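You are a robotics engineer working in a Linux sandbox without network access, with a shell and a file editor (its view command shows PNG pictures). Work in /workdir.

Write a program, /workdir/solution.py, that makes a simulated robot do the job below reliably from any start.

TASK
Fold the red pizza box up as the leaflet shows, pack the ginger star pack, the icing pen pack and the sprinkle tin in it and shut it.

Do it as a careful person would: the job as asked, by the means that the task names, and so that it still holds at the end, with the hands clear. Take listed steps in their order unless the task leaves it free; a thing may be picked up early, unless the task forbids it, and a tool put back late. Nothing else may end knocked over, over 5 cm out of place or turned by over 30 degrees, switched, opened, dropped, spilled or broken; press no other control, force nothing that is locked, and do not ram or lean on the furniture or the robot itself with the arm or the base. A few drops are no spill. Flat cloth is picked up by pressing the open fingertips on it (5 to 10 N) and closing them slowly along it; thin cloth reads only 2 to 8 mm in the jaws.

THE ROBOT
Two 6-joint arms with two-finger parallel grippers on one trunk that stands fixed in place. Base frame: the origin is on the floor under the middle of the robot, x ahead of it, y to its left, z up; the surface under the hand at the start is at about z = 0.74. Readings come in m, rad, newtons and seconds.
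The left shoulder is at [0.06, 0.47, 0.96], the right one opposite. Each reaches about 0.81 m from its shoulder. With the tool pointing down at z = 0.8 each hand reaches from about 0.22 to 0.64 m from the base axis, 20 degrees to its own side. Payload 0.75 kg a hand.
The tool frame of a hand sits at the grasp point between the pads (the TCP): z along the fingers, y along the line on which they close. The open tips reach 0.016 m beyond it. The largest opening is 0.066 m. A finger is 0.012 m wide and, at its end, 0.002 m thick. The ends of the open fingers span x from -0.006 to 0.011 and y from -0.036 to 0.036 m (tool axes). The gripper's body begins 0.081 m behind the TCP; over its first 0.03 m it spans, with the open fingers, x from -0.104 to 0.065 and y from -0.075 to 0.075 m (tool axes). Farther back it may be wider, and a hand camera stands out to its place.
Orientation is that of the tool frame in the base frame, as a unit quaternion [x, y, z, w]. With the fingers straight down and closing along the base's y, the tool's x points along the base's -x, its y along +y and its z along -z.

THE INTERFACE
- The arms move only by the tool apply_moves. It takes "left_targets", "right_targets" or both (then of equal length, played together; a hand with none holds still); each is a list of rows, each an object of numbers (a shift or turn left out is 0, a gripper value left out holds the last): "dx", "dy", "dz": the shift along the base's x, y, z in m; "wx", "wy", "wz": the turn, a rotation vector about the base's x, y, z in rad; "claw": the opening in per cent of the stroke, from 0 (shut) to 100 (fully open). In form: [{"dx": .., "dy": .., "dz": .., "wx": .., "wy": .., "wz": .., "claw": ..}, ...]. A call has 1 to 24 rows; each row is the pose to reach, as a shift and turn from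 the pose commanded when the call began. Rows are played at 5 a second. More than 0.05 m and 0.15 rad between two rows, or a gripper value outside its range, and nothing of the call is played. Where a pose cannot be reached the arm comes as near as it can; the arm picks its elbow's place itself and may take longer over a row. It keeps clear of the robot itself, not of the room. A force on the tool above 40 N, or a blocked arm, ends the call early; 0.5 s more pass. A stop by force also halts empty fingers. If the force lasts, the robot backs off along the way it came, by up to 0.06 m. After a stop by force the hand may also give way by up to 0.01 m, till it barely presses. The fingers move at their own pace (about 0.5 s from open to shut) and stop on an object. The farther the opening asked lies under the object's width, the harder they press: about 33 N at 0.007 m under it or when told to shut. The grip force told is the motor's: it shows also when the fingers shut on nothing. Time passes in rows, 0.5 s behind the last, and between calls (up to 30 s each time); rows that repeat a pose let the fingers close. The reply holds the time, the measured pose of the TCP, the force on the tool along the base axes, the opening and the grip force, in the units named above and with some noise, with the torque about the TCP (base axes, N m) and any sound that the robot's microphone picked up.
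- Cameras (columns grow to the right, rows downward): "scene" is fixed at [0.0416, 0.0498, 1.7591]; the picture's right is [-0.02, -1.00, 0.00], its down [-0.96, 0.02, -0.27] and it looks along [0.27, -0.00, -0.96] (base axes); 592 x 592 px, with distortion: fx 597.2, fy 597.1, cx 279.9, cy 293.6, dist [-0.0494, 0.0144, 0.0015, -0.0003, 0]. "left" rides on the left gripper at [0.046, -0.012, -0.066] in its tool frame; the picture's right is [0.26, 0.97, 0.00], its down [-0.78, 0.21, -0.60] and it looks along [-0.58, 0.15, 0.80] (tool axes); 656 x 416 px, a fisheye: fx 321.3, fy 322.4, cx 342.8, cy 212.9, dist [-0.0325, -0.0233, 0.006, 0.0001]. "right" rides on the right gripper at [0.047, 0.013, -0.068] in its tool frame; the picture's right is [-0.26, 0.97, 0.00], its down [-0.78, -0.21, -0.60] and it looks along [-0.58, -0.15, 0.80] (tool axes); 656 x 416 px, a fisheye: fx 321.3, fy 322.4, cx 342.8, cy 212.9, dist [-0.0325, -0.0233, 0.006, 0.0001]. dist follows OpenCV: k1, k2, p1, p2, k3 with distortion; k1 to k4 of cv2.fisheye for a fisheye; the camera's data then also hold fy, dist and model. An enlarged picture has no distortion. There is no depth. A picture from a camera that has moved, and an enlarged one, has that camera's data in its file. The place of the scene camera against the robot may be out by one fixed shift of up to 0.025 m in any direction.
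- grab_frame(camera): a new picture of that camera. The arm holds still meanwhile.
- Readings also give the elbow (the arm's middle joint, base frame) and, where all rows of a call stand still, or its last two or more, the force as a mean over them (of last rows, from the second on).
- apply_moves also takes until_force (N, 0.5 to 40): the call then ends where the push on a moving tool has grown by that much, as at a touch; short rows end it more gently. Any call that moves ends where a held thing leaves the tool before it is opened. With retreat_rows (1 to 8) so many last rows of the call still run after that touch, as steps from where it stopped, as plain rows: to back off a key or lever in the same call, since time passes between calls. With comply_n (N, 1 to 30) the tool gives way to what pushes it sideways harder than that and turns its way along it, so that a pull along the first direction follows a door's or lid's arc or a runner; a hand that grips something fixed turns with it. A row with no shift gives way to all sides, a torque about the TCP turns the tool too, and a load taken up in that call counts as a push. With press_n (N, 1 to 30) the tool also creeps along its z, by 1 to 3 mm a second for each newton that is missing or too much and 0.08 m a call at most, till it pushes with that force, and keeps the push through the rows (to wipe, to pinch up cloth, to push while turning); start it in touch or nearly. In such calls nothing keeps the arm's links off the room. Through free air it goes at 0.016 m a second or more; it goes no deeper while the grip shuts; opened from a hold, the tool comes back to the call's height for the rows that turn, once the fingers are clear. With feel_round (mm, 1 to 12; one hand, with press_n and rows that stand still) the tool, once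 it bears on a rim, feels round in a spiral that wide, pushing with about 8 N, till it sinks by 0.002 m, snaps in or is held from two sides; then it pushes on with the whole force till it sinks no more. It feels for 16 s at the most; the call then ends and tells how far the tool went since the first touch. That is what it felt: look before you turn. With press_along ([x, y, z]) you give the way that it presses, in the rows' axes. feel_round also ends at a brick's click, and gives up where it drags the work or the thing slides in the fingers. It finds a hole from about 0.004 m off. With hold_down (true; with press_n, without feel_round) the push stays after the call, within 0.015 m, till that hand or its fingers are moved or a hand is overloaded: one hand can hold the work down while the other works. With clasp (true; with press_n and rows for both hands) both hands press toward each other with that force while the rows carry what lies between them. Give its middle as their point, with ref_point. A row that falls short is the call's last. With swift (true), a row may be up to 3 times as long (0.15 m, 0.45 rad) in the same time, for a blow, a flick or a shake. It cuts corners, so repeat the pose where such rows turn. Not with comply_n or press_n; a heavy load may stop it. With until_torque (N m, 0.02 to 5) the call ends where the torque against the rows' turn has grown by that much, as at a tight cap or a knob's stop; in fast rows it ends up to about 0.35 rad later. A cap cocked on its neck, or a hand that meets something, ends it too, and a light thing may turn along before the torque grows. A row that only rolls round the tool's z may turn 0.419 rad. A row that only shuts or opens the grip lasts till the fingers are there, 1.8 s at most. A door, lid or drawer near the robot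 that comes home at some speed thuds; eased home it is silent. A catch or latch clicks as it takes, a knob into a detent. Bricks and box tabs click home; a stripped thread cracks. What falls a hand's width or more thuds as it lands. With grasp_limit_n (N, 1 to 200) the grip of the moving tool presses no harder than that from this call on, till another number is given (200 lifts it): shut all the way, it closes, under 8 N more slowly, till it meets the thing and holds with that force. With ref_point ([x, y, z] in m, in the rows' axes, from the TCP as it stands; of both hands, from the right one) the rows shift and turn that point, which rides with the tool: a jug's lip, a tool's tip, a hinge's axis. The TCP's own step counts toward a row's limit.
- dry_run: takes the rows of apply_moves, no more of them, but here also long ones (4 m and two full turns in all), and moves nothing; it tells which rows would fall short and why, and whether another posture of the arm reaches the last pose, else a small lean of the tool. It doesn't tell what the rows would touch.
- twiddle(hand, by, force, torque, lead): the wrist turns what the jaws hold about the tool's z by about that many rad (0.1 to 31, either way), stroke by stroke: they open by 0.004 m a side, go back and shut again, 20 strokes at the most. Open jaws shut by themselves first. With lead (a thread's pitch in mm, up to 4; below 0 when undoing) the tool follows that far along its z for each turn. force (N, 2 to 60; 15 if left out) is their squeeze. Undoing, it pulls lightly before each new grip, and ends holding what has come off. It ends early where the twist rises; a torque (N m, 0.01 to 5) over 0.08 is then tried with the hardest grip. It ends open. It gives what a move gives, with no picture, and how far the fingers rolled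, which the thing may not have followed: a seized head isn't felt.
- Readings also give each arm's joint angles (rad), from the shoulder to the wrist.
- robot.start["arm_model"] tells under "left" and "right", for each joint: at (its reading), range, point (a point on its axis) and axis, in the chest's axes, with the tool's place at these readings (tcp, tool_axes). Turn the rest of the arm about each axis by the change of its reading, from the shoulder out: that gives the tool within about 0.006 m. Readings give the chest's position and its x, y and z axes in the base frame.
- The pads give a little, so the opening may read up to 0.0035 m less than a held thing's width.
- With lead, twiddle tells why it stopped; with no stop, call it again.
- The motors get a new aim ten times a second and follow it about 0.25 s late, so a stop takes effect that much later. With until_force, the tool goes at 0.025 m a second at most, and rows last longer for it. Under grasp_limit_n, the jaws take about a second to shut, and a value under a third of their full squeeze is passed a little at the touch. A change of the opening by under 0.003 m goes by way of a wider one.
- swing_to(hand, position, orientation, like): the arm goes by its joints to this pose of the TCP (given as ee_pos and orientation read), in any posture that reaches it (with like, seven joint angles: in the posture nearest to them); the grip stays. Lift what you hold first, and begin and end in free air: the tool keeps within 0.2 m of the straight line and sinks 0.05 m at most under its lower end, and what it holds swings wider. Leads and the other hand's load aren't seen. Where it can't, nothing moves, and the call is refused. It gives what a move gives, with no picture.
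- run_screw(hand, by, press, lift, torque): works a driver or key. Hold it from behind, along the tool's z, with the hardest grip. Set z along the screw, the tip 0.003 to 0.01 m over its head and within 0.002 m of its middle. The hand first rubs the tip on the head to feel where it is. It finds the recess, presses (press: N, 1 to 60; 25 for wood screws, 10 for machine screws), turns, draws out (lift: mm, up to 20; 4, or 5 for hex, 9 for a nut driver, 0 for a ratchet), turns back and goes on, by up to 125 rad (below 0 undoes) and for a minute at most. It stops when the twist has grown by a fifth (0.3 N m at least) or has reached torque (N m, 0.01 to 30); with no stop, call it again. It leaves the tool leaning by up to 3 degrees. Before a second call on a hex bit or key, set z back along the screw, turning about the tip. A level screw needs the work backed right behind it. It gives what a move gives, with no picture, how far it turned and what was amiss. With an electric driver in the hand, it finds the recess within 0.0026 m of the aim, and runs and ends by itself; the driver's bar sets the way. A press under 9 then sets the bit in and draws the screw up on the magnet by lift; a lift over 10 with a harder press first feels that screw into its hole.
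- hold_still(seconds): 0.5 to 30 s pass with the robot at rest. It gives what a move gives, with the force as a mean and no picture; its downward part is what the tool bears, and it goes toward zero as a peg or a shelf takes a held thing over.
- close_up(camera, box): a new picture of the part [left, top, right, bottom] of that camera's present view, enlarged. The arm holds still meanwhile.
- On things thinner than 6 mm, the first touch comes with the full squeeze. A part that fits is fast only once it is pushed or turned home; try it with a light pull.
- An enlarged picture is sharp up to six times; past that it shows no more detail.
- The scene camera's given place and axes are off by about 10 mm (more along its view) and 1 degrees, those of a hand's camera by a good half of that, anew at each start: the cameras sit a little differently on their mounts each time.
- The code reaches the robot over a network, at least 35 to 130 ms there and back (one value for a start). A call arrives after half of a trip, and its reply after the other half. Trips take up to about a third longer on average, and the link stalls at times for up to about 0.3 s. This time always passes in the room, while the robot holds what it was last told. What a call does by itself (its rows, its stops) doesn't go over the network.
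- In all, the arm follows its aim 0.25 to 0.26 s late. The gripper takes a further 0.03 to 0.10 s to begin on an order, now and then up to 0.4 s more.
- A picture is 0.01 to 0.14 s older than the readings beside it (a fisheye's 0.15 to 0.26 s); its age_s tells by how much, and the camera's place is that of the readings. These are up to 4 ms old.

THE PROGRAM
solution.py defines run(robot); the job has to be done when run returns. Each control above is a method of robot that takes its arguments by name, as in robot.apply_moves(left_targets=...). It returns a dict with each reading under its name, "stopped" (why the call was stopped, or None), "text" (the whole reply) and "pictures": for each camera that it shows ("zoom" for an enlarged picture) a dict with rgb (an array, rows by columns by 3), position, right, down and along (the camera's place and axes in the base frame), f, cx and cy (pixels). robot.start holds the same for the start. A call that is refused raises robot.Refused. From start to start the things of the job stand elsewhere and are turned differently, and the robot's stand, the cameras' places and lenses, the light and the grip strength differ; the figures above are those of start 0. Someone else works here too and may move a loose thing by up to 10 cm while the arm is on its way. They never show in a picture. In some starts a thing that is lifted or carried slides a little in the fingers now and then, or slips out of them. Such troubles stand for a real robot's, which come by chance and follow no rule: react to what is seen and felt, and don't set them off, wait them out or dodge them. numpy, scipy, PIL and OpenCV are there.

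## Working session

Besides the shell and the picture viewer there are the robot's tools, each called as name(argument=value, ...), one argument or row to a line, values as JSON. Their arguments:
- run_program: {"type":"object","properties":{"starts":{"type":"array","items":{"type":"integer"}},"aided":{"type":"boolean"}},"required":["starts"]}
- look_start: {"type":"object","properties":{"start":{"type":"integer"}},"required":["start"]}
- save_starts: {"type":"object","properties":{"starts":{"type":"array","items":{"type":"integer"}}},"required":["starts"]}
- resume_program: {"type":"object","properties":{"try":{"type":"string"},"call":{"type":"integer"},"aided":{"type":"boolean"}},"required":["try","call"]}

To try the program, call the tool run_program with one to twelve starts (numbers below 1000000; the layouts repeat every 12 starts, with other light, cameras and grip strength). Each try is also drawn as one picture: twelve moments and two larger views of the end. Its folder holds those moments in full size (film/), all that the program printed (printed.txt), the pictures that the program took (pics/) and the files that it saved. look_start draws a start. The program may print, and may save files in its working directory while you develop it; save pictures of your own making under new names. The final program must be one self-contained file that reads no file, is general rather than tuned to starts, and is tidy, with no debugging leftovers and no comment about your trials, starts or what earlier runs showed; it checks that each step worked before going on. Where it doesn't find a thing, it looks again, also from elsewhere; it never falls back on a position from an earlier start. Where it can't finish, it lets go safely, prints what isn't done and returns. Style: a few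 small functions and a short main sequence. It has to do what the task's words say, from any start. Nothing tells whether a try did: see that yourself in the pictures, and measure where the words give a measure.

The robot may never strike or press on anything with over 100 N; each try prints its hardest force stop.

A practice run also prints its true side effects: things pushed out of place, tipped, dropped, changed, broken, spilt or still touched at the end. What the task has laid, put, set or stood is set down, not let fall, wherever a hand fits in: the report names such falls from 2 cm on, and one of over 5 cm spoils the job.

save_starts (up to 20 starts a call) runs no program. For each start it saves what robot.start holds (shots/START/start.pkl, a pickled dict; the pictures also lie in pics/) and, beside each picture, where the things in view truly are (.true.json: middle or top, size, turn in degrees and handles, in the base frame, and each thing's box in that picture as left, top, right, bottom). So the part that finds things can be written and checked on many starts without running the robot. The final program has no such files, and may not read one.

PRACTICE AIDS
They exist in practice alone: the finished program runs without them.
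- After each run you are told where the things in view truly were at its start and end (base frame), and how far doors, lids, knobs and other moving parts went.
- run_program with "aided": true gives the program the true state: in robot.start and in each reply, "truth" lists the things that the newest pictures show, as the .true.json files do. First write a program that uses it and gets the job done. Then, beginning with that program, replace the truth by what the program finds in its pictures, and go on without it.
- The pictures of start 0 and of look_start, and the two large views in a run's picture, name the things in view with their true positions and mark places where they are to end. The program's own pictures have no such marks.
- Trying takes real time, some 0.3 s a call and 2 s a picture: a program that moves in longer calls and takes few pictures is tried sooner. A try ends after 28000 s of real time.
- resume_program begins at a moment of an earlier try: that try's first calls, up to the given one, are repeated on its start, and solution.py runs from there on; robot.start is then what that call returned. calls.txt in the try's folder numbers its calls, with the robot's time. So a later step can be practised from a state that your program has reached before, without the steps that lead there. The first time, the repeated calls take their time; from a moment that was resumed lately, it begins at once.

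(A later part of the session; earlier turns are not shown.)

```bash
cd /workdir; cat parts/f_fold.py parts/g_pair.py
```

```text
# ---------------------------------------------------------------- folding with one hand

PAD_SLOPE, CLAW_STEP, HOLD, LEAN, DRAW = 0.09, 0.0034, 18, 42, 0.015
FLAPS = {"flap": (44.3, (0, 30, -30)), **{("side", s): (53.2, (0, -30, 30, -60, 60)) for s in (1, -1)},
         **{("wing", s): (44, (-236, -260, -212)) for s in (1, -1)}}


class Flap:
    """A flap and the hand that folds it. The inner fingertip holds the card down `back` metres inside the
    crease, the hand leans about that tip, and the outer finger moves the flap."""

    def __init__(self, arms, box, name):
        panel, (length, places) = PANELS[name], FLAPS[name]
        self.name, self.angle, self.length = name, box.angles.get(name, 0), length / 1000
        self.out, self.width, self.back = box.way(*np.cross(EZ, panel.axis)), self.underside(self.angle).real.max(), 0.007
        options = []
        for along in places:
            self.origin = box.at(*(panel.pivot * 1000 + np.abs(panel.axis) * along + EZ * CARD * 1000))
            for self.finger in (1, -1):
                aims = [self.aim(lean, 0.055) for lean in (-3, 10, 25, LEAN)]
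                options += [(arm, aims, self.origin, self.finger) for arm in arms]
        self.arm, _, self.origin, self.finger = choose(options, box.bent({name: 0}).rims())

    def aim(self, lean, gap, push=0, **more):
        cos, sin = np.cos(np.radians(lean)), np.sin(np.radians(lean))
        tool = axes(sin * self.out - cos * EZ, -self.finger * (cos * self.out + sin * EZ))
        return Aim(self.origin - self.out * self.back, tool, gap, self.finger, -push * (EZ + 0.2 * self.out), **more)

    def underside(self, angle):
        """The flap's lower face at this angle, as complex numbers: outward from the crease, and up."""
        way = np.exp(1j * np.radians(angle))
        return np.linspace(0, self.length, 200) * way - 0.5j * CARD * (1 + way)

    def gap(self, angle, lean):
        """The opening at which the outer finger touches the flap at this angle."""
        seen = (self.underside(angle) + self.back) * np.exp(-1j * np.radians(lean))
        return (seen.real - PAD_SLOPE * seen.imag)[seen.imag >= min(0, seen.imag.max())].max()

    def press(self, *aims):
        return self.arm.move(*aims, press=HOLD)

    def straddle(self, gap):
        """Come down with the outer finger clear of the flap's edge and press the inner one on the card."""
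        above, height = self.aim(-3, gap).shifted(EZ * 0.005), self.underside(self.angle).imag.max() + 0.015
        need = self.back + self.width + 0.006 if height > 0.02 else gap
        clear = above.shifted(self.out * max(need - JAWS, 0), gap=min(max(need, gap + CLAW_STEP * (need > gap)), JAWS))
        self.arm.travel(clear.shifted(EZ * height), TABLE + max(height, 0.075), 0.01)
        landed = self.arm.move(clear, above) and self.arm.settle(above) and \
            self.arm.move(self.aim(-3, gap), self.aim(-3, gap, HOLD)) and self.press(self.aim(-3, gap, HOLD, rows=2))
        self.find_tip()
        return landed

    def find_tip(self):
        self.back = (self.origin - self.arm.now().tip(self.finger)) @ self.out

    def leave(self, *aims):
        last = replace(aims[-1] if aims else self.arm.aim, push=EZ * 0, rows=1)
        for _ in range(3):
            if self.arm.move(*aims, last, last.shifted(0.03 * (EZ - last.tool[:, 2]))):
                break
            aims, last = (), self.arm.aim.shifted(EZ * 0.005, gap=JAWS, rows=3)

    def pinch(self):
        """Lift a low flap: squeeze it between its edge and the crease and lean the hand."""
        arm, low = self.arm, self.angle < 4
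        self.back = 0.008 + 0.0001 * self.angle
        wide = min(self.gap(self.angle, -3) + (0.003 if low else 0.002), JAWS)
        going = self.straddle(wide)
        for squeeze in 0.0025 + wide - self.gap(self.angle, -3) + CLAW_STEP * np.arange(3):
            if going and arm.grip() < (8 if low else 4):
                going = self.press(replace(arm.aim, squeeze=max(squeeze, CLAW_STEP), rows=2))
                NOTE("closed", self)
        if not going:
            return self.leave()
        claw, first = arm.aim.gap - arm.aim.squeeze, arm.gap()
        self.find_tip()
        path = []
        for lean in np.linspace(-1, LEAN, 24):
            shrink = max(self.back, 0) * (np.cos(np.radians(self.angle)) - np.cos(np.radians(self.angle + 1.1 * lean + 3)))
            held = claw - CLAW_STEP * np.floor(shrink / CLAW_STEP + 0.45)
            path.append(self.aim(lean, first - shrink, HOLD, squeeze=first - shrink - held).shifted(-self.out * DRAW * lean / LEAN))
        going = self.press(*path)
        NOTE("leant", self)
        self.find_tip()
        self.leave(*[self.aim(22, first, 12, squeeze=0.002, rows=4), self.aim(17, wide + 0.002, 3, rows=3)] * going)

    def bend(self, target, lean, dwell):
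        """Fold a raised flap over, as far toward the target as one stroke can, and hold it there so many seconds."""
        self.back = min(JAWS + 0.003 - self.width, 0.85 * self.length)
        wide = min(self.back + self.width + 0.012, JAWS)
        if not self.straddle(wide):
            return self.leave()
        limit = lean + 80
        if self.back > 0.016:
            limit = lean + 90 + np.degrees(np.arcsin(self.back * np.cos(np.radians(lean + 5)) / self.length))
        upright = self.aim(-3, min(self.gap(min(target - 40, 72), -3), wide), HOLD, rows=6)
        leaning = self.aim(lean, self.gap(min(target, lean + 72), lean), HOLD, rows=10)
        over = self.aim(lean, self.gap(min(target, limit), lean), HOLD, rows=6)
        going = self.press(upright, leaning, over)
        NOTE(("over", round(limit)), self)
        if going and dwell and limit > target:
            going = self.press(replace(over, rows=round(5 * dwell)))
            NOTE("dwelt", self)
        back = [replace(over, push=-EZ * 8, rows=2), replace(leaning, push=-EZ * 6, rows=6), self.aim(10, wide, 4, rows=5)]
        self.leave(*back * going)


def raise_flap(arms, box, name):
    """One stroke on a flap. Card springs back by two fifths, so it is folded far beyond upright."""
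    flap = Flap(arms, box, name)
    if flap.angle < 30:
        flap.pinch()
    elif name[0] == "wing":
        flap.bend(163, 32 if box.angles.get(("wing", -name[1]), 0) > 60 else 38, 8)
    else:
        flap.bend(155, 38, 0 if name == "flap" else 8)


# ---------------------------------------------------------------- folding with two hands

ABOVE_WALLS = TABLE + 0.085
FINGER = np.array([mm(x, y, -h) for h in range(0, 60, 3) for x in (-4.8 - 0.35 * h, 4.8 + 0.21 * h)
                   for y in (0.09 * h, 1.5 + 0.41 * h)])


def swept(aims):
    return np.vstack([aim.hull(LATTICE) for aim in aims])


def hold_down(arm, points, avoid):
    """Press the box down at one of the points, keeping clear of the points to avoid."""
    options = ((arm, [Aim(point, tool, 0)]) for point in points for tool in arm.stances(point, (0, 15, 30, 45)))
    aim, = choose(options, avoid)[1]
    aim = aim.shifted(EZ * 0.0048 * abs(aim.tool[2, 0]))
    arm.travel(aim.shifted(EZ * 0.008), ABOVE_WALLS, 0.002)
    pressed = replace(aim, push=-EZ * 15)
    arm.move(aim, pressed) and arm.move(replace(pressed, rows=3), press=15, hold_down=True)


def let_go(arm):
    arm.move(arm.aim.shifted(EZ * 0.01, push=EZ * 0, rows=2), arm.aim.shifted(EZ * 0.05, push=EZ * 0, rows=1))


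def touch(box, name, angle, place, tool, finger=0, gap=0.0, force=0, **more):
    """One fingertip, or both shut, against the outside of a side or an ear that is folded to this angle."""
    spin, shift = box.bent({name: angle}).frames()[name]
    flesh = np.vstack([FINGER * vec(1, f, 1) for f in (1, -1) if f != -finger]) @ tool.T @ spin
    depth = flesh[np.abs(place[0] + flesh[:, 0]) < 0.134, 2].max() + CARD / 2
    return Aim(shift + spin @ (place - EZ * depth), tool, gap, finger, force * spin[:, 2], **more)


def side_strokes(arm, box, name, target):
    """The ways to push a raised side over and down: the arm, the aims there and the aims back."""
    s, rest = name[1], box.angles[name]
    angles = np.linspace(rest - 14, target, 8)
    for y in (25, 0, -45):
        for tool in arm.stances(box.at(81 * s, y), (0, 15)):
            aims = [touch(box, name, angle, mm(126 * s, y, 0), tool, force=force, rows=3)
                    for angle, force in zip(angles, np.interp(angles, (rest, 130, 160), (0, 6, 11)))]
            yield arm, aims, [replace(aim, push=aim.push / 2, rows=2) for aim, angle in zip(aims, angles) if angle > 92][::-1]


def ear_strokes(arm, box, name, target):
    """The ways to turn an ear in. The outer finger pushes it low down, so that the side stays up; then the
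    inner finger takes over and squeezes it toward the side."""
    _, s, e = name
    angles = np.linspace(box.angles[name] - 14 if box.angles[name] > 30 else -58, 115, 12)
    box = box.bent({("side", s): max(box.angles["side", s], 84)})
    for lean in (15, 25, 35):
        for outer in (1, -1):
            tool = axes(box.way(0, -e * np.tan(np.radians(lean)), -1), box.way(outer * s, 0))
            aims = [touch(box, name, angle, mm(x * s, 125 * e, 0), tool, outer, gap, rows=2)
                    for angle, x, gap in zip(angles, np.linspace(95, 101, 12), np.interp(angles, (-58, 20), (JAWS, 0.036)))]
            aims.append(replace(aims[-1], gap=0, rows=4))
            aims.append(touch(box, name, 85, mm(101 * s, 125 * e, 0), tool, outer, rows=3))
            for angle in np.linspace(85, target, 9):
                aim = touch(box, name, angle, mm(101 * s, 125 * e, 0), tool, -outer, rows=2)
                spare = np.interp(angle, (105, 130), (0.018, 0))
                aims.append(replace(aim, gap=min(0.083 + spare - (aim.point - box.at(0, 0)) @ box.way(s, 0), JAWS)))
            aims[14].rows = 6
            yield arm, aims, aims[-1:14:-1] + [aims[14].shifted(box.way(0, 0.008 * e))]


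def stroke(box, strokes):
    """Make the most comfortable of the strokes while the other hand holds the box."""
    arm, there, back = choose(strokes)
    holds = [box.at(0, y, 3) for y in ((60, 115, 170) if arm.side < 0 else (-60, -110, -200))]
    hold_down(arm.other, holds, np.vstack([box.rims(), swept(there[::2])]))
    if arm.travel(there[0], ABOVE_WALLS, 0.002):
        if arm.move(*there[1:], there[-1]) and there[-1].push.any() and arm.insist(there[-1], 26):
            arm.move(replace(arm.aim, rows=48))
        NOTE("swept")
        arm.move(*back)
    let_go(arm)
    let_go(arm.other)


def press_side(arms, box, name):
    stroke(box, side_strokes(arms[0], box, name, 150))


def turn_ear(arms, box, name):
    stroke(box, ear_strokes(arms[name[2] > 0], box, name, 164))


class Chain:
    """A row of panels that one hand moves while the other holds the floor. Points in the row's middle plane
    are complex numbers: outward from its first crease, and up."""

    def __init__(self, box, names, finger):
        panel = PANELS[names[0]]
        self.box, self.names, self.finger = box, names, finger
        self.lengths = vec(*(np.ptp(PANELS[name].corners[:, 1]) for name in names))
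        self.origin = box.at(0, panel.pivot[1] * 1000, CARD * 500)
        self.out, self.angles = box.way(*np.cross(EZ, panel.axis)), vec(*(box.angles.get(name, 0) for name in names))

    def face(self, angles, short=0.0):
        """The point on the outside of the last panel, this far short of its end."""
        ways = np.exp(1j * np.radians(np.cumsum(angles)))
        return ways @ self.lengths[:len(ways)] - ways[-1] * (short + 0.5j * CARD)

    def aim(self, point, lean, gap=JAWS, outer=False, **more):
        """The inner or the outer fingertip at this point, with the fingers pointing inward by the lean."""
        cos, sin = np.cos(np.radians(lean)), np.sin(np.radians(lean))
        tool = axes(-sin * self.out - cos * EZ, self.finger * (sin * EZ - cos * self.out))
        return Aim(self.origin + self.out * point.real + EZ * point.imag, tool, gap,
                   -self.finger if outer else self.finger, **more)

    def scoop(self, angles, under):
        """The outer finger this far under the end of the row."""
        tip = self.face(angles) - under * np.exp(1j * np.radians(max(sum(angles), 40)))
        return complex(tip.real, max(tip.imag, 0.005))

    def raising(self, upright, folded, slack=0.0):
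        """The aims that scoop the row up to the first set of angles and push it on to the second.
        Its end may lie off its place by the slack."""
        angles = np.vstack([np.linspace(self.angles, upright, 22), np.linspace(upright, folded, 9)])
        tips = [self.scoop(a, 0.018 + slack) for a in angles]
        low = 1j * max(tips[0].imag - slack, 0.005)
        return [self.aim(self.face(self.angles).real + 0.009 + slack + low, 30, outer=True),
                self.aim(tips[0].real + low, 45, outer=True, rows=5)] + [self.aim(tip, 45, outer=True) for tip in tips]

    def span(self, inner, outer, **more):
        """The inner and the outer fingertip at these points."""
        return self.aim(inner, -np.degrees(np.angle(outer - inner)), abs(outer - inner), **more)

    def hand_over(self, tip):
        """The inner fingertip takes the outer one's place, and that goes over the corner and behind the first panel."""
        behind = complex(0.002, 0.043)
        gap, lean = min(abs(behind - tip) + 0.012, JAWS), -np.degrees(np.angle(behind - tip))
        return [self.aim(tip, 45, 0, outer=True, rows=6), self.aim(tip, lean - 32, 0, rows=5),
                self.aim(tip, lean - 32, gap, rows=8), self.aim(tip, lean, gap, rows=6), self.span(tip, behind, rows=3)]

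    def space(self, *poses):
        return np.vstack([self.box.bent(dict(zip(self.names, angles))).rims() for angles in poses])


FRONT, LID = ("front", "top", "inner"), ("back", "lid")
# Stages of the roll: the top's and the inner wall's angle, the fingertip's mm from the wall's end, its force.
CREASE = [(50, 9, 20, 6), (51, 9, 28, 8), (55, 9, 35, 11), (66, 11, 35, 14), (78, 12, 35, 17), *[(94, 13, 35, 19)] * 7,
          (70, 5, 35, 8), (45, 5, 35, 0), (45, 5, 20, 0)]
ROLL = [(55, 8, 20, 7), (70, 11, 20, 8), (82, 13, 20, 8), (92, 14, 20, 8), (92, 24, 19, 7), (92, 36, 19, 6),
        (90, 48, 18, 6), (90, 62, 17, 4), (90, 76, 17, 3), (90, 90, 17, 1)]


def rolling(chain, stages):
    """The aims that fold the top and the inner wall down, with the outer finger behind the front wall."""
    aims = []
    for top, inner, short, force in stages:
        tip, push = chain.face([91, top, inner], short / 1000), -EZ * force - chain.out * (2 if force else 7)
        aims.append(chain.span(tip, complex(0.001, min(0.043, tip.imag)), squeeze=0.002, rows=3, push=push))
    return aims


def front_path(chain):
    """The aims that raise the front wall, get the outer finger behind it and roll the inner wall over the ears.
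    The narrow top is creased first, by a push close to it."""
    if chain.angles[1:].sum() > 70:
        angles = np.linspace(chain.angles[0] - 18, 91, 6)
        return [chain.aim(chain.face([angle], 0.01), 45, outer=True, rows=3) for angle in angles] + rolling(chain, ROLL)
    hooked = np.maximum([91, 48, 10], chain.angles)
    aims = chain.raising(np.maximum([91, 7, 6], chain.angles), hooked) + chain.hand_over(chain.face(hooked, 0.02))
    return aims[:-14] + [replace(aim, push=-chain.out * 3 - EZ * 4) for aim in aims[-14:]] + rolling(chain, CREASE + ROLL)


def squeeze_home(arm, chain, aim):
    """Squeeze the two walls together, rocking the hand till the tabs have got past the floor.
    Then slide the fingers down, which draws the tabs into their slots."""
    def rocking(squeeze, push):
        return [Aim(aim.tip(), turn(np.cross(EZ, chain.out), lean) @ aim.tool, aim.gap, 0, -EZ * push, squeeze, 4)
                for lean in (0, 12, -12, 0)]

    going = arm.move(replace(aim, squeeze=0.009, rows=4))
    NOTE("squeezed")
    for _ in range(3):
        if going and 0.0135 < arm.gap() < 0.026:
            going = arm.move(*rocking(0.009, 0))
            NOTE("rocked")
    for push in 14, 24:
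        if going and arm.gap() < 0.0135 and not arm.clicks:
            going = arm.move(*rocking(0.005, push))
            NOTE("slid")


def roll_front(arms, box):
    """Roll the front wall over the ears. If it lies flat, the box is tilted so that a finger gets under it."""
    flat = Chain(box, FRONT, 1).face([box.angles.get(name, 0) for name in FRONT]).imag < 0.008
    chains = [Chain(box.bent(dict(zip(FRONT, (6, 3, 3)))) if flat else box, FRONT, finger) for finger in (1, -1)]
    arm, _, chain = choose((arms[1], front_path(chain)[::3], chain) for chain in chains)
    aims = front_path(chain)
    going = arm.travel(aims[0], ABOVE_WALLS + 0.04 * (not flat))
    if flat:
        carry_box([arm.other], box, box.pose, lambda: arm.move(aims[1]))
    avoid = np.vstack([swept(aims[-43::3]), chain.space((90, 0, 0), (90, 45, 0), (90, 90, 0))])
    hold_down(arm.other, [box.at(0, y, 3) for y in (-20, -45)], avoid)
    for part in (aims[1:-25], aims[-25:-22], aims[-22:-20], aims[-20:-13], aims[-13:-10], aims[-10:-6], aims[-6:-3], aims[-3:]) if len(aims) > 30 else (aims[1:-6], aims[-6:]):
        going = going and arm.move(*part)
        NOTE("front")
    if going:
        squeeze_home(arm, chain, aims[-1])
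    arm.move(Aim(arm.now().point, arm.aim.tool, min(max(arm.gap() + 0.006, 0.02), JAWS), push=arm.aim.push / 2, rows=3))
    NOTE("opened")
    let_go(arm)
    let_go(arm.other)


def seat_tabs(arms, box):
    """Press on the rolled wall's top, so that its tabs go into the slots."""
    tools = [axes(box.way(0, -lean, -1), box.way(s, 0)) for lean in (0, 0.3) for s in (1, -1)]
    arm, (aim,) = choose((arms[1], [Aim(box.at(0, 82, 56), tool, 0.05)]) for tool in tools)
    if arm.travel(aim.shifted(EZ * 0.012), ABOVE_WALLS, 0.002):
        arm.move(aim, replace(aim, push=-EZ * 22, rows=5), replace(aim, push=-EZ * 22, rows=30))
        NOTE("pressed")
    let_go(arm)


def lid_lift(box, finger, lean):
    """The aims that raise the flat lid by its flap."""
    states = np.linspace((box.angles.get("back", 0), box.angles["flap"]), (56, box.angles["flap"] - 14), 16)
    frames = [box.bent({"back": back, "flap": flap}).frames()["flap"] for back, flap in states]
    return [Aim(shift + spin @ mm(0, -327, 0), axes(spin @ vec(lean, 1, 0), finger * spin[:, 2]), CARD, squeeze=0.003)
            for spin, shift in frames]


def lid_push(chain):
    """The aims that raise the lid by its end and then slide down its outside, till the upper finger holds it
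    ajar and the lower one backs the back wall. The wings pass only over an upright wall, so a lid whose
    crease has been bent before is left alone till the wall is up."""
    upright, gap, behind = [92, 8], 0.051, complex(0.002, 0.043)
    aims = [chain.aim(chain.face(upright, 0.1) + 0.07, 83, gap, True)]
    if chain.angles.sum() < 95:
        aims = chain.raising([92, 0], upright, 0.012) + [chain.aim(chain.face(upright, 0.03), 85, outer=True)]
    aims.append(chain.aim(chain.face(upright, 0.1), 83, gap, True, rows=8))
    if chain.angles.sum() < 50:
        aims += [chain.aim(chain.face(upright, 0.05), 46, gap, rows=6),
                 chain.aim(chain.face([91, 25], 0.117), 46, gap, push=-EZ * 4 - chain.out * 3, rows=10)]
    else:
        aims += [chain.aim(behind + 0.02 - 0.005j, 68, gap, True, rows=12),
                 chain.aim(behind - 0.002j, 66, gap, True, push=-chain.out * 4, rows=8)]
    return aims + [chain.span(chain.face([91, 50], 0.121), behind, push=-EZ * 6 - chain.out * 4, rows=10)]


def lid_tuck(chain):
    """The aims that come down astride the lid's front corner, steer the flap in and press the lid shut."""
    aims = [chain.aim(chain.face([90, lid], 0.02), -4, 0.042, True, rows=5) for lid in (28, 40, 52)]
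    aims.append(chain.aim(chain.face([90, 54, 100], 0.022), -22, 0.031, push=chain.out * 3, rows=5))
    aims += [chain.aim(chain.face([90, lid, flap], 0.022), -45, 0.026, push=chain.out * force, rows=3)
             for lid, flap, force in ((57, 114, 6), (62, 115, 7), (68, 114, 7), (74, 111, 6), (81, 103, 3))]
    return aims + [chain.aim(chain.face([90, 81], 0.018), 0, 0.026, True, rows=9),
                   chain.aim(chain.face([90, 90], 0.018), 0, 0.026, True, push=-EZ * 8, rows=6)]


def steer_in(arm, aims, inward):
    """Steer the flap into the box. If it lands on the front wall, go back and bend it farther."""
    for extra in (0, 0.004, 0.008):
        way = [aim.shifted(inward * extra) for aim in aims]
        if arm.move(*way, way[-1]) and arm.now().point[2] < way[-1].tip()[2] + 0.007:
            NOTE("tucked")
            return True
        NOTE("blocked")
        arm.move(*way[2::-1])
    return False


def hold_front(arms, box):
    """Hold the box by its front wall, clear of the lid's way. Returns the lid's chain and its aims."""
    chains = [Chain(box, LID, finger) for finger in (1, -1)]
    chain = choose((arms[0], lid_push(chain), chain) for chain in chains)[2]
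    aims = lid_push(chain)
    hold_down(arms[1], [box.at(0, 83, 56)], np.vstack([swept(aims[-3:]), chain.space((90, 30), (90, 45), (90, 55))]))
    return chain, aims


def lift_lid(arms, box):
    """Bend the lid up by its flap, so that it stays clear of the table."""
    hold_front(arms, box)
    arm, aims = choose((arms[0], lid_lift(box, finger, lean)) for lean in (0, 0.25, 0.5) for finger in (1, -1))
    if arm.travel(replace(aims[0], gap=0.03, squeeze=0), ABOVE_WALLS) and arm.move(replace(aims[0], rows=4), *aims):
        NOTE("lifted")
        arm.move(replace(aims[-1], rows=24), *aims[:6:-1])
    arm.move(replace(arm.aim, gap=0.03, squeeze=0, rows=3))
    let_go(arm)
    let_go(arm.other)


def close_lid(arms, box):
    """One hand brings the lid over, the other tucks its flap in and holds it shut while its creases settle."""
    (arm, holder), (chain, aims) = arms, hold_front(arms, box)
    going = arm.travel(aims[0], TABLE + 0.07 + chain.face(chain.angles).imag, 0.003) and arm.move(*aims[1:])
    NOTE("ajar")
    holder.move(holder.aim.shifted(EZ * 0.004, push=EZ * 0, rows=2), holder.aim.shifted(box.way(0, 0.07, 0.03), push=EZ * 0))
    aims = choose(((holder, lid_tuck(Chain(box, LID + ("flap",), finger))) for finger in (1, -1)), swept([arm.aim]))[1]
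    going = going and holder.travel(aims[0], TABLE + 0.21, 0.002) and holder.move(*aims[1:4]) \
        and steer_in(holder, aims[4:-2], chain.out) and holder.move(*aims[-2:])
    NOTE("shut")
    arm.move(*(arm.aim.shifted(box.way(0, -back, up), push=EZ * 0) for back, up in ((0.02, 0.02), (0.08, 0.1))))
    holder.move(replace(holder.aim, rows=100 if going else 1))
    holder.move(holder.aim.shifted(EZ * 0.02, push=EZ * 0, rows=8))
    let_go(holder)
```

```bash
cd /workdir; cat parts/h_place.py parts/i_things.py parts/j_bench.py parts/z_run.py; cat mk.sh
```

```text
# ---------------------------------------------------------------- moving the box

def drag(arms, points, way, avoid):
    """Press the fingertips down at one of the points and slide what is under them."""
    arm, (start, end) = choose(((arm, [Aim(point, tool, 0), Aim(point + way, tool, 0)]) for point in points
                                for arm in arms for tool in arm.stances(point, (0, 15, 30, 45))), avoid)
    if arm.travel(start.shifted(EZ * 0.008), ABOVE_WALLS, 0.004) and arm.move(start, replace(start, push=-EZ * 15)):
        arm.move(replace(end, push=unit(way) * 6 - EZ * 15, rows=int(np.linalg.norm(way) / 0.012) + 3), press=15)
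    let_go(arm)


def drag_box(arms, box, goal):
    drag(arms, [box.at(0, y, 3) for y in (-40, 0, 40, -200, 160)], 1.08 * vec(*(goal - box.pose)[:2], 0), box.rims())


def carry_box(arms, box, goal, meanwhile=None):
    """Take the box by a raised side and slide it to the goal (x, y, yaw); tilt it there if something
    is to be done meanwhile."""
    def grips(s, y, lean, finger, steps):
        return [Aim(moved.at(81.5 * s, y, 34), axes(moved.way(0, lean, -1), moved.way(finger, 0)), CARD, squeeze=0.003)
                for moved in map(Box, np.linspace(box.pose, goal, steps))]

    ways = [(s, y, lean, finger) for lean in (0, 0.3, -0.3) for y in (0, -40, 40) for s in (1, -1) for finger in (1, -1)
            if box.angles.get(("side", s), 0) > 70]
    rims = box.rims()
    arm, _, way = choose(((arm, grips(*way, 3), way) for way in ways for arm in arms), rims[rims[:, 2] > TABLE + 0.08])
    aims = grips(*way, int(np.abs((goal - box.pose) / vec(0.012, 0.012, 0.04)).max()) + 3)
    height = max(ABOVE_WALLS, rims[:, 2].max() + 0.02)
    if arm.travel(replace(aims[0], gap=0.06, squeeze=0), height, 0.002) and arm.move(replace(aims[0], rows=5), *aims):
        if meanwhile:
            arm.move(aims[-1].shifted(EZ * 0.036, rows=5))
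            meanwhile()
            arm.move(replace(aims[-1], rows=5))
    arm.move(replace(arm.aim, gap=0.05, squeeze=0, rows=4))
    let_go(arm)

# ---------------------------------------------------------------- the things to pack

RAYS = np.stack([np.cos(np.radians(np.arange(0, 360, 10))), np.sin(np.radians(np.arange(0, 360, 10)))])


@dataclass
class Thing:
    """A pack or a round tin: its size, its colours in various lights (HSV ranges of top and side), its row in the box (mm)
    and where it was seen last (x, y, yaw)."""
    name: str
    size: np.ndarray
    paints: list
    row: float
    pose: np.ndarray = None

    def round(self):
        return self.size[0] == self.size[1]

    def corners(self, pose, foot=TABLE):
        plan = RAYS.T if self.round() else CORNERS[::2, :2] * 2 - 1
        plan = plan * self.size[:2] / 2 @ rotation(EZ * pose[2])[:2, :2].T + pose[:2]
        return np.vstack([np.c_[plan, np.full(len(plan), z)] for z in (foot, foot + self.size[2])])

    def match(self, view, masks, blob, foot):
        """How far (in metres) the outline that fits the blob best usually misses it, and the pose of that outline."""
        camera, reach, seen = view.camera(), blob @ RAYS, (blob @ RAYS).max(0) + 0.7
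        free = sample(cv2.erode(view.arm.mask, np.ones((5, 5)), borderValue=0), blob[reach.argmax(0)]) > 0.99
        grid = GROUND.reshape(-1, 3)[::3] + EZ * self.size[2] / 2
        offs = np.linalg.norm(view.project(grid, camera) - blob.mean(0), axis=1)
        middle = grid[offs.argmin()]

        def misses(pose):
            lower, upper = np.split(view.project(self.corners(pose, foot), camera) @ RAYS, 2)
            return (np.clip(seen, upper.max(0), np.maximum(lower, upper).max(0)) - seen)[free]

        if free.sum() < 24 or offs.min() > 20:
            return 1, None
        pose = min((vec(*middle[:2], yaw) for yaw in np.radians(np.arange(0, 180, 10))), key=lambda p: np.std(misses(p)))
        for noise in (8, 3, 1.5):
            pose = fit(misses, pose, pose, vec(0.02, 0.02, 0.2), noise)
        outline = view.project(self.corners(pose, foot), camera).astype(np.int32)
        whole, top = (cv2.fillConvexPoly(0 * view.arm.mask, cv2.convexHull(part), 1) * view.arm.mask
                      for part in (outline, np.split(outline, 2)[1]))
        if top[masks[0]].sum() <= 0.4 * top.sum() or whole[masks[-1]].sum() <= 0.02 * whole.sum():
            return 1, None
        return np.percentile(np.abs(misses(pose)), 70) * np.linalg.norm(middle - camera[0]) / view.focal[0], pose

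    def spot(self, view, foot=TABLE):
        """Look for the thing in the view. Returns how far its outline is missed; a rough match is kept as a hint."""
        hsv = cv2.cvtColor(cv2.GaussianBlur(view.rgb, (0, 0), 0.7), cv2.COLOR_RGB2HSV)
        painted = [[cv2.inRange(hsv, *shade) * view.arm.mask > 250 for shade in paint] for paint in self.paints]
        found = [self.match(view, masks, blob, foot) for masks in painted for blob in blobs(np.any(masks, 0))]
        miss, pose = min(found, key=lambda f: f[0], default=(1, None))
        if miss < self.size[0] / 10:
            self.pose = pose
        return miss


def blobs(mask):
    """The outlines of the largest patches."""
    closed = cv2.morphologyEx(mask.astype(np.uint8), cv2.MORPH_CLOSE, np.ones((7, 7)))
    contours = cv2.findContours(closed, cv2.RETR_EXTERNAL, cv2.CHAIN_APPROX_NONE)[0]
    return [c[:, 0] for c in sorted(contours, key=cv2.contourArea)[:-9:-1] if cv2.contourArea(c) > 200]


def things():
    green = [[((40, least, 30), (92, 255, 255))] for least in (35, 70)]
    blue = [[((98, least, 30), (135, 255, 255))] for least in (45, 80, 120)]
    white_and_orange = [[((0, 0, 120), (180, most, 255)), ((13, 160, 30), (28, 255, 255))] for most in (15, 30, 50, 80)]
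    return [Thing("ginger star pack", mm(115, 52, 26), green, 40), Thing("icing pen pack", mm(110, 38, 20), blue, -5.5),
            Thing("sprinkle tin", mm(46, 46, 26), white_and_orange, -56)]


def looks(arm, target, distance):
    """The aims from which the camera sees the target, from all round."""
    outs = [(slant, turn(EZ, heading) @ EX) for headings in ((180, 0), (90, 270)) for slant in (0.45, 0.8, 1.2) for heading in headings]
    aims = [arm.gaze(target + distance * unit(slant * out + EZ), target, np.cross(out, EZ)) for slant, out in outs]
    return [aim for aim in aims if arm.comfort(aim) > 0.3]


def find(arm, box, thing):
    """Look for the thing till it is seen well from near by, where it was expected."""
    places, fails = [(0.45, 0.28), box.pose[:2], (0.62, 0.25), (0.3, 0.35), (0.5, 0.05), (0.5, 0.5), (0.3, 0.15)], 0
    far = cycle(product((0, 5, 10), places))
    for _ in range(30):
        near = thing.pose is not None and fails < 4
        choice, place = (fails, thing.pose[:2]) if near else next(far)
        target = vec(*place, TABLE + 0.015)
        aims = looks(arm, target, 0.2 if near else 0.32)
        if aims:
            arm.travel(aims[choice % len(aims)], ABOVE_WALLS, 0.01)
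        miss = thing.spot(arm.look(), box.ground(target))
        NOTE(("saw", 1000 * miss))
        if near and miss < 0.003 and np.linalg.norm(thing.pose[:2] - place) < 0.03:
            return
        fails = fails + 1 if near or miss > thing.size[0] / 10 else 0
    raise Failed(f"the {thing.name} was not found")


def grips(arm, box, thing):
    """The ways to take the thing across its width, carry it level and set it down in the box: the arm and its aims.
    A pack is set down behind its row, where the fingers have room."""
    width, height = thing.size[1], thing.size[2] - 0.014
    take = vec(*thing.pose[:2], box.ground(thing.pose) + height)
    put = box.at(0, thing.row - (0 if thing.round() else 20), 1000 * (CARD + height))
    way = [take] + [vec(*point[:2], ABOVE_WALLS + 0.005) for point in np.linspace(take, put, 7)] + [put]
    lasts = box.pose[2] + np.pi * (vec(0, 1) - thing.round() / 2)
    firsts = thing.pose[2] + vec(0, np.pi)
    if thing.round():
        firsts = lasts if box.ground(thing.pose) > TABLE else np.arange(8) * np.pi / 4
    for lean, first, last in product((0, 0.25, -0.25, 0.5, -0.5), firsts, lasts):
        yaws = first + ((last - first + np.pi) % (2 * np.pi) - np.pi) * np.clip(np.arange(-1, 8) / 6, 0, 1)
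        yield arm, [Aim(point, rotation(EZ * yaw) @ axes(vec(lean, 0, -1), EY), width, squeeze=0.006)
                    for point, yaw in zip(way, yaws)]


def transfer(arm, box, thing, aims):
    """Pick the thing up, carry it over the wall and set it down on the box's floor."""
    def loose(aim, room):
        return replace(aim, gap=min(aim.gap + room, JAWS), squeeze=0, push=EZ * 0, rows=4)

    def holds():
        return arm.grip() > 6 and abs(arm.gap() - take.gap) < 0.006

    take, *way, put = aims
    ready = loose(take, 0.008 if box.ground(thing.pose) > TABLE else 0.02)
    if arm.travel(ready.shifted(EZ * 0.025), ABOVE_WALLS, 0.002) and arm.settle(ready, 0.002):
        arm.move(replace(take, rows=5))
        NOTE("gripped")
    if holds() and arm.move(*way) and holds() and arm.settle(way[-1], 0.002) and arm.settle(put.shifted(EZ * 0.035)):
        NOTE("carried")
        arm.move(put.shifted(EZ * 0.004, rows=6), replace(put, push=-EZ * 4, rows=4))
        thing.pose = vec(*put.point[:2], box.pose[2])
        NOTE("set")
    elif holds() and arm.aim.point[2] > take.point[2] + 0.01:
        back = [replace(arm.aim, point=vec(*arm.aim.point[:2], way[0].point[2])), way[0], replace(take, rows=8)]
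        arm.move(*(replace(aim, gap=take.gap, squeeze=take.squeeze) for aim in back))
        NOTE("back")
    arm.move(loose(replace(arm.aim, gap=take.gap), 0.005))
    let_go(arm)


def nudge(arm, box, thing):
    """Push a pack forward into its row with the edges of both fingers."""
    x, y = box.plan(thing.corners(thing.pose)).T

    def stroke_with(tool):
        flesh = FINGER @ tool.T
        lead = 1000 * np.max(flesh[flesh[:, 2] < 0.012] @ box.way(0, 1))
        return [Aim(box.at(np.clip(x.mean(), -10, 10), edge - lead, 1000 * (CARD + thing.size[2]) - 12), tool, 0.05, rows=rows)
                for edge, rows in ((y.min() - 5, 1), (thing.row - 500 * thing.size[1], 12))]

    tools = [axes(box.way(0, -lean, -1), box.way(s, 0)) for lean in (0, 0.2) for s in (1, -1)]
    start, end = choose((arm, stroke_with(tool)) for tool in tools)[1]
    if arm.travel(start.shifted(EZ * 0.02), ABOVE_WALLS, 0.002) and arm.move(replace(start, rows=4), end):
        arm.settle(replace(end, rows=1), 0.002)
        thing.pose = vec(*box.at(x.mean(), thing.row)[:2], box.pose[2])
        NOTE("set")
    arm.move(arm.aim.shifted(box.way(0, -0.012), rows=2))
    let_go(arm)


def pull_in(arm, box, thing):
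    """Slide a thing that is too far out to be taken toward the shoulder."""
    top = vec(*thing.pose[:2], TABLE + thing.size[2])
    way = 0.07 * unit((arm.shoulder - top) * vec(1, 1, 0))
    drag([arm], [top], way, box.rims())
    thing.pose = thing.pose + way


# ---------------------------------------------------------------- the job

SIDES, WINGS = [("side", -1), ("side", 1)], [("wing", 1), ("wing", -1)]
EARS = [("ear", s, e) for e in (-1, 1) for s in (1, -1)]
SIDE_STATIONS, PRESS_STATION = [vec(0.39, -0.14, 0), vec(0.412, -0.14, 0)], vec(0.405, -0.125, 0)
FRONT_STATION, LID_STATION = vec(0.395, -0.04, 0), vec(0.4, 0.06, 0)


class Bench:
    """The two arms, right and left, and the box as it was seen last."""

    def __init__(self, robot):
        self.arms = right, left = Arm(robot, "right"), Arm(robot, "left")
        right.other, left.other, self.box = left, right, None

    def prepare(self):
        """Find the flat box and calibrate both arms on it, till their cameras agree on where it is."""
        right, left = self.arms
        for _ in range(3):
            left.park()
            self.box, views = survey(right)
            if calibrate(right, self.box, views, 0.006):
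                right.park()
                if calibrate(left, self.box, survey(left)[1], 1e-5) and self.see() > 0.8:
                    return
            right.error, left.error = np.zeros((2, 18))
            right.restart()
            left.restart()
        raise Failed("the arms could not be calibrated")

    def angle(self, *names):
        return sum(self.box.angles.get(name, 0) for name in names)

    def see(self, *loose):
        """Look at the box with both hands' cameras, from other places too if need be; the loose creases may
        be at any angle. Returns the share of its edges that were found."""
        found, tall = [], "lid" in loose or self.angle("back") > 25
        for shift in (0, 0, 0), (-50, 0, 50), (40, 0, 30):
            for arm in sorted(self.arms, key=lambda arm: np.linalg.norm(arm.aim.point - self.box.at(0, 0))):
                aim = outlook(arm, self.box, shift, tall)
                if not (arm.watching and np.linalg.norm(arm.aim.point - aim.point) < 0.035) and arm.comfort(aim) > 0:
                    arm.travel(aim, TABLE + 0.24 if tall else ABOVE_WALLS, 0.05)
                arm.watching = True
            views = [arm.look() for arm in self.arms]
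            for off in [(0, 0, 0)] if not found else product((-0.05, 0.05), (-0.06, 0.06), (-0.15, 0.15)):
                found.append(fit_box(views, search_box(views, Box(self.box.pose + off, self.box.angles), loose)))
            box, share = max(found, key=lambda f: f[1])
            SEEN(self, views, loose, box, share)
            if share > 0.62:
                break
        self.box = box
        return share

    def watch(self, *loose):
        if self.see(*loose) < 0.4:
            raise Failed("the box is not to be seen where and as it should be")

    def bring(self, station, slack=0.025):
        """Move the box to where the hands work best, unless it is near there. While flat it is not turned."""
        for _ in range(4):
            walled, yaw = max(map(self.angle, SIDES)) > 70, self.box.pose[2]
            goal = station + (0 if walled else vec(max(-0.1 * np.sin(yaw), 0), 0, yaw))
            if max(np.linalg.norm(self.box.at(0, y) - Box(goal).at(0, y)) for y in (0, -200)) < slack:
                return
            (carry_box if walled else drag_box)(self.arms, self.box, goal)
            self.box.pose = goal
            self.watch()

    def fold(self, name, stroke, station, wanted, least, tries):
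        """Repeat a stroke till the crease stays at the wanted angle."""
        before = -90
        for _ in range(tries):
            if self.angle(name) >= wanted:
                break
            self.bring(station, 0.028 if self.angle(name) > before + 2 else 0.012)
            before = self.angle(name)
            stroke(self.arms, self.box, name)
            self.watch(name)
        if self.angle(name) < least:
            raise Failed(f"the {name if isinstance(name, str) else name[0]} stays at {self.angle(name):.0f} degrees")


def fold_sides(bench):
    for name, station in zip(SIDES, SIDE_STATIONS):
        bench.box.angles.update({("ear", name[1], e): 0 for e in (1, -1)})
        bench.fold(name, raise_flap, station, 76, 60, 14)
    for name in SIDES:
        bench.box.angles.update({("ear", name[1], e): -20 for e in (1, -1)})
        bench.fold(name, press_side, PRESS_STATION, 87.5, 78, 2)


def fold_ears(bench):
    for name in EARS:
        bench.fold(name, turn_ear, FRONT_STATION, 80, 72, 4)


def fold_front(bench):
    """Roll the front wall till it stays upright, and press it till its tabs have clicked."""
    for _ in range(6):
        bench.bring(FRONT_STATION, 0.015)
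        roll_front(bench.arms, bench.box)
        bench.watch(*FRONT)
        if bench.angle("front") > 80:
            seat_tabs(bench.arms, bench.box)
            bench.watch(*FRONT)
        if bench.angle("front") > 80:
            bench.box.angles.update(top=88, inner=92)
            if any(arm.clicks for arm in bench.arms):
                return
    if bench.angle("front") <= 80:
        raise Failed("the front wall does not lock")


def fold_lid_flaps(bench):
    for name in WINGS:
        bench.fold(name, raise_flap, LID_STATION, 80, 70, 14)
        bench.fold(name, raise_flap, LID_STATION, 88.5, 82, 3)
    for name in WINGS:
        bench.fold(name, raise_flap, LID_STATION, 88, 82, 2)
    bench.fold("flap", raise_flap, LID_STATION, 68, 58, 14)


def pack(bench, thing):
    """Move the thing till it is seen lying in its row."""
    arm = bench.arms[1]
    for attempt in range(10):
        bench.watch()
        bench.bring(LID_STATION, 0.015)
        box = bench.box
        find(arm, box, thing)
        x, y = box.plan(thing.corners(thing.pose)).T
        NOTE(("lies", *np.round([x.min(), x.max(), y.min(), y.max()])))
        behind, ahead = vec(thing.row - y.min(), y.max() - thing.row) - 500 * thing.size[1]
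        if np.abs(x).max() < 74 and max(behind, ahead) < 5 + attempt / 3:
            return
        options = list(grips(arm, box, thing))
        if np.abs(x).max() < 74 and ahead < 5 and y.min() > -52 and not thing.round():
            nudge(arm, box, thing)
        elif any(arm.comfort(aims[0], aims[1]) > 0.15 for _, aims in options):
            transfer(arm, box, thing, choose(options, box.rims())[1])
        else:
            pull_in(arm, box, thing)
    raise Failed(f"the {thing.name} does not lie in the box")


def pack_things(bench):
    for thing in things():
        pack(bench, thing)


def shut_lid(bench):
    for _ in range(7):
        bench.bring(LID_STATION)
        (lift_lid if bench.angle(*LID) < 7 else close_lid)(bench.arms, bench.box)
        bench.watch(*LID)
        if bench.angle("back") > 84 and bench.angle(*LID) > 173:
            return
    raise Failed("the lid does not stay shut")


def run(robot):
    bench = Bench(robot)
    steps = [(Bench.prepare, "finding the box"), (fold_sides, "the sides"), (fold_ears, "the ears"),
             (fold_front, "the front wall"), (fold_lid_flaps, "the lid's wings and flap"),
             (pack_things, "packing"), (shut_lid, "shutting the lid")]
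    try:
        while steps:
            steps[0][0](bench)
            steps.pop(0)
        print("The box is folded, packed and shut.")
    except Failed as reason:
        print(f"Stopped, because {reason}. Not done: {', '.join(name for _, name in steps)}.")
    for arm in bench.arms:
        arm.move(replace(arm.aim, gap=min(arm.gap() + 0.01, JAWS), squeeze=0, push=EZ * 0, rows=3))
        arm.park(TABLE + 0.2)
#!/bin/bash
# ./mk.sh            final program (NOTE/SEEN lines stripped)
# ./mk.sh log        the same with logging;  ./mk.sh exp.py  with logging and another main
cd /workdir
if [ -z "$1" ]; then cat parts/[a-z]_*.py | grep -v 'NOTE(\|SEEN(' > solution.py
elif [ "$1" = log ]; then (cat parts/[a-z]_*.py src/dbg.py; echo 'run=spied(run)') > solution.py
else (cat parts/[a-z]_*.py src/dbg.py "$1"; echo 'run=spied(run)') > solution.py; fi
```

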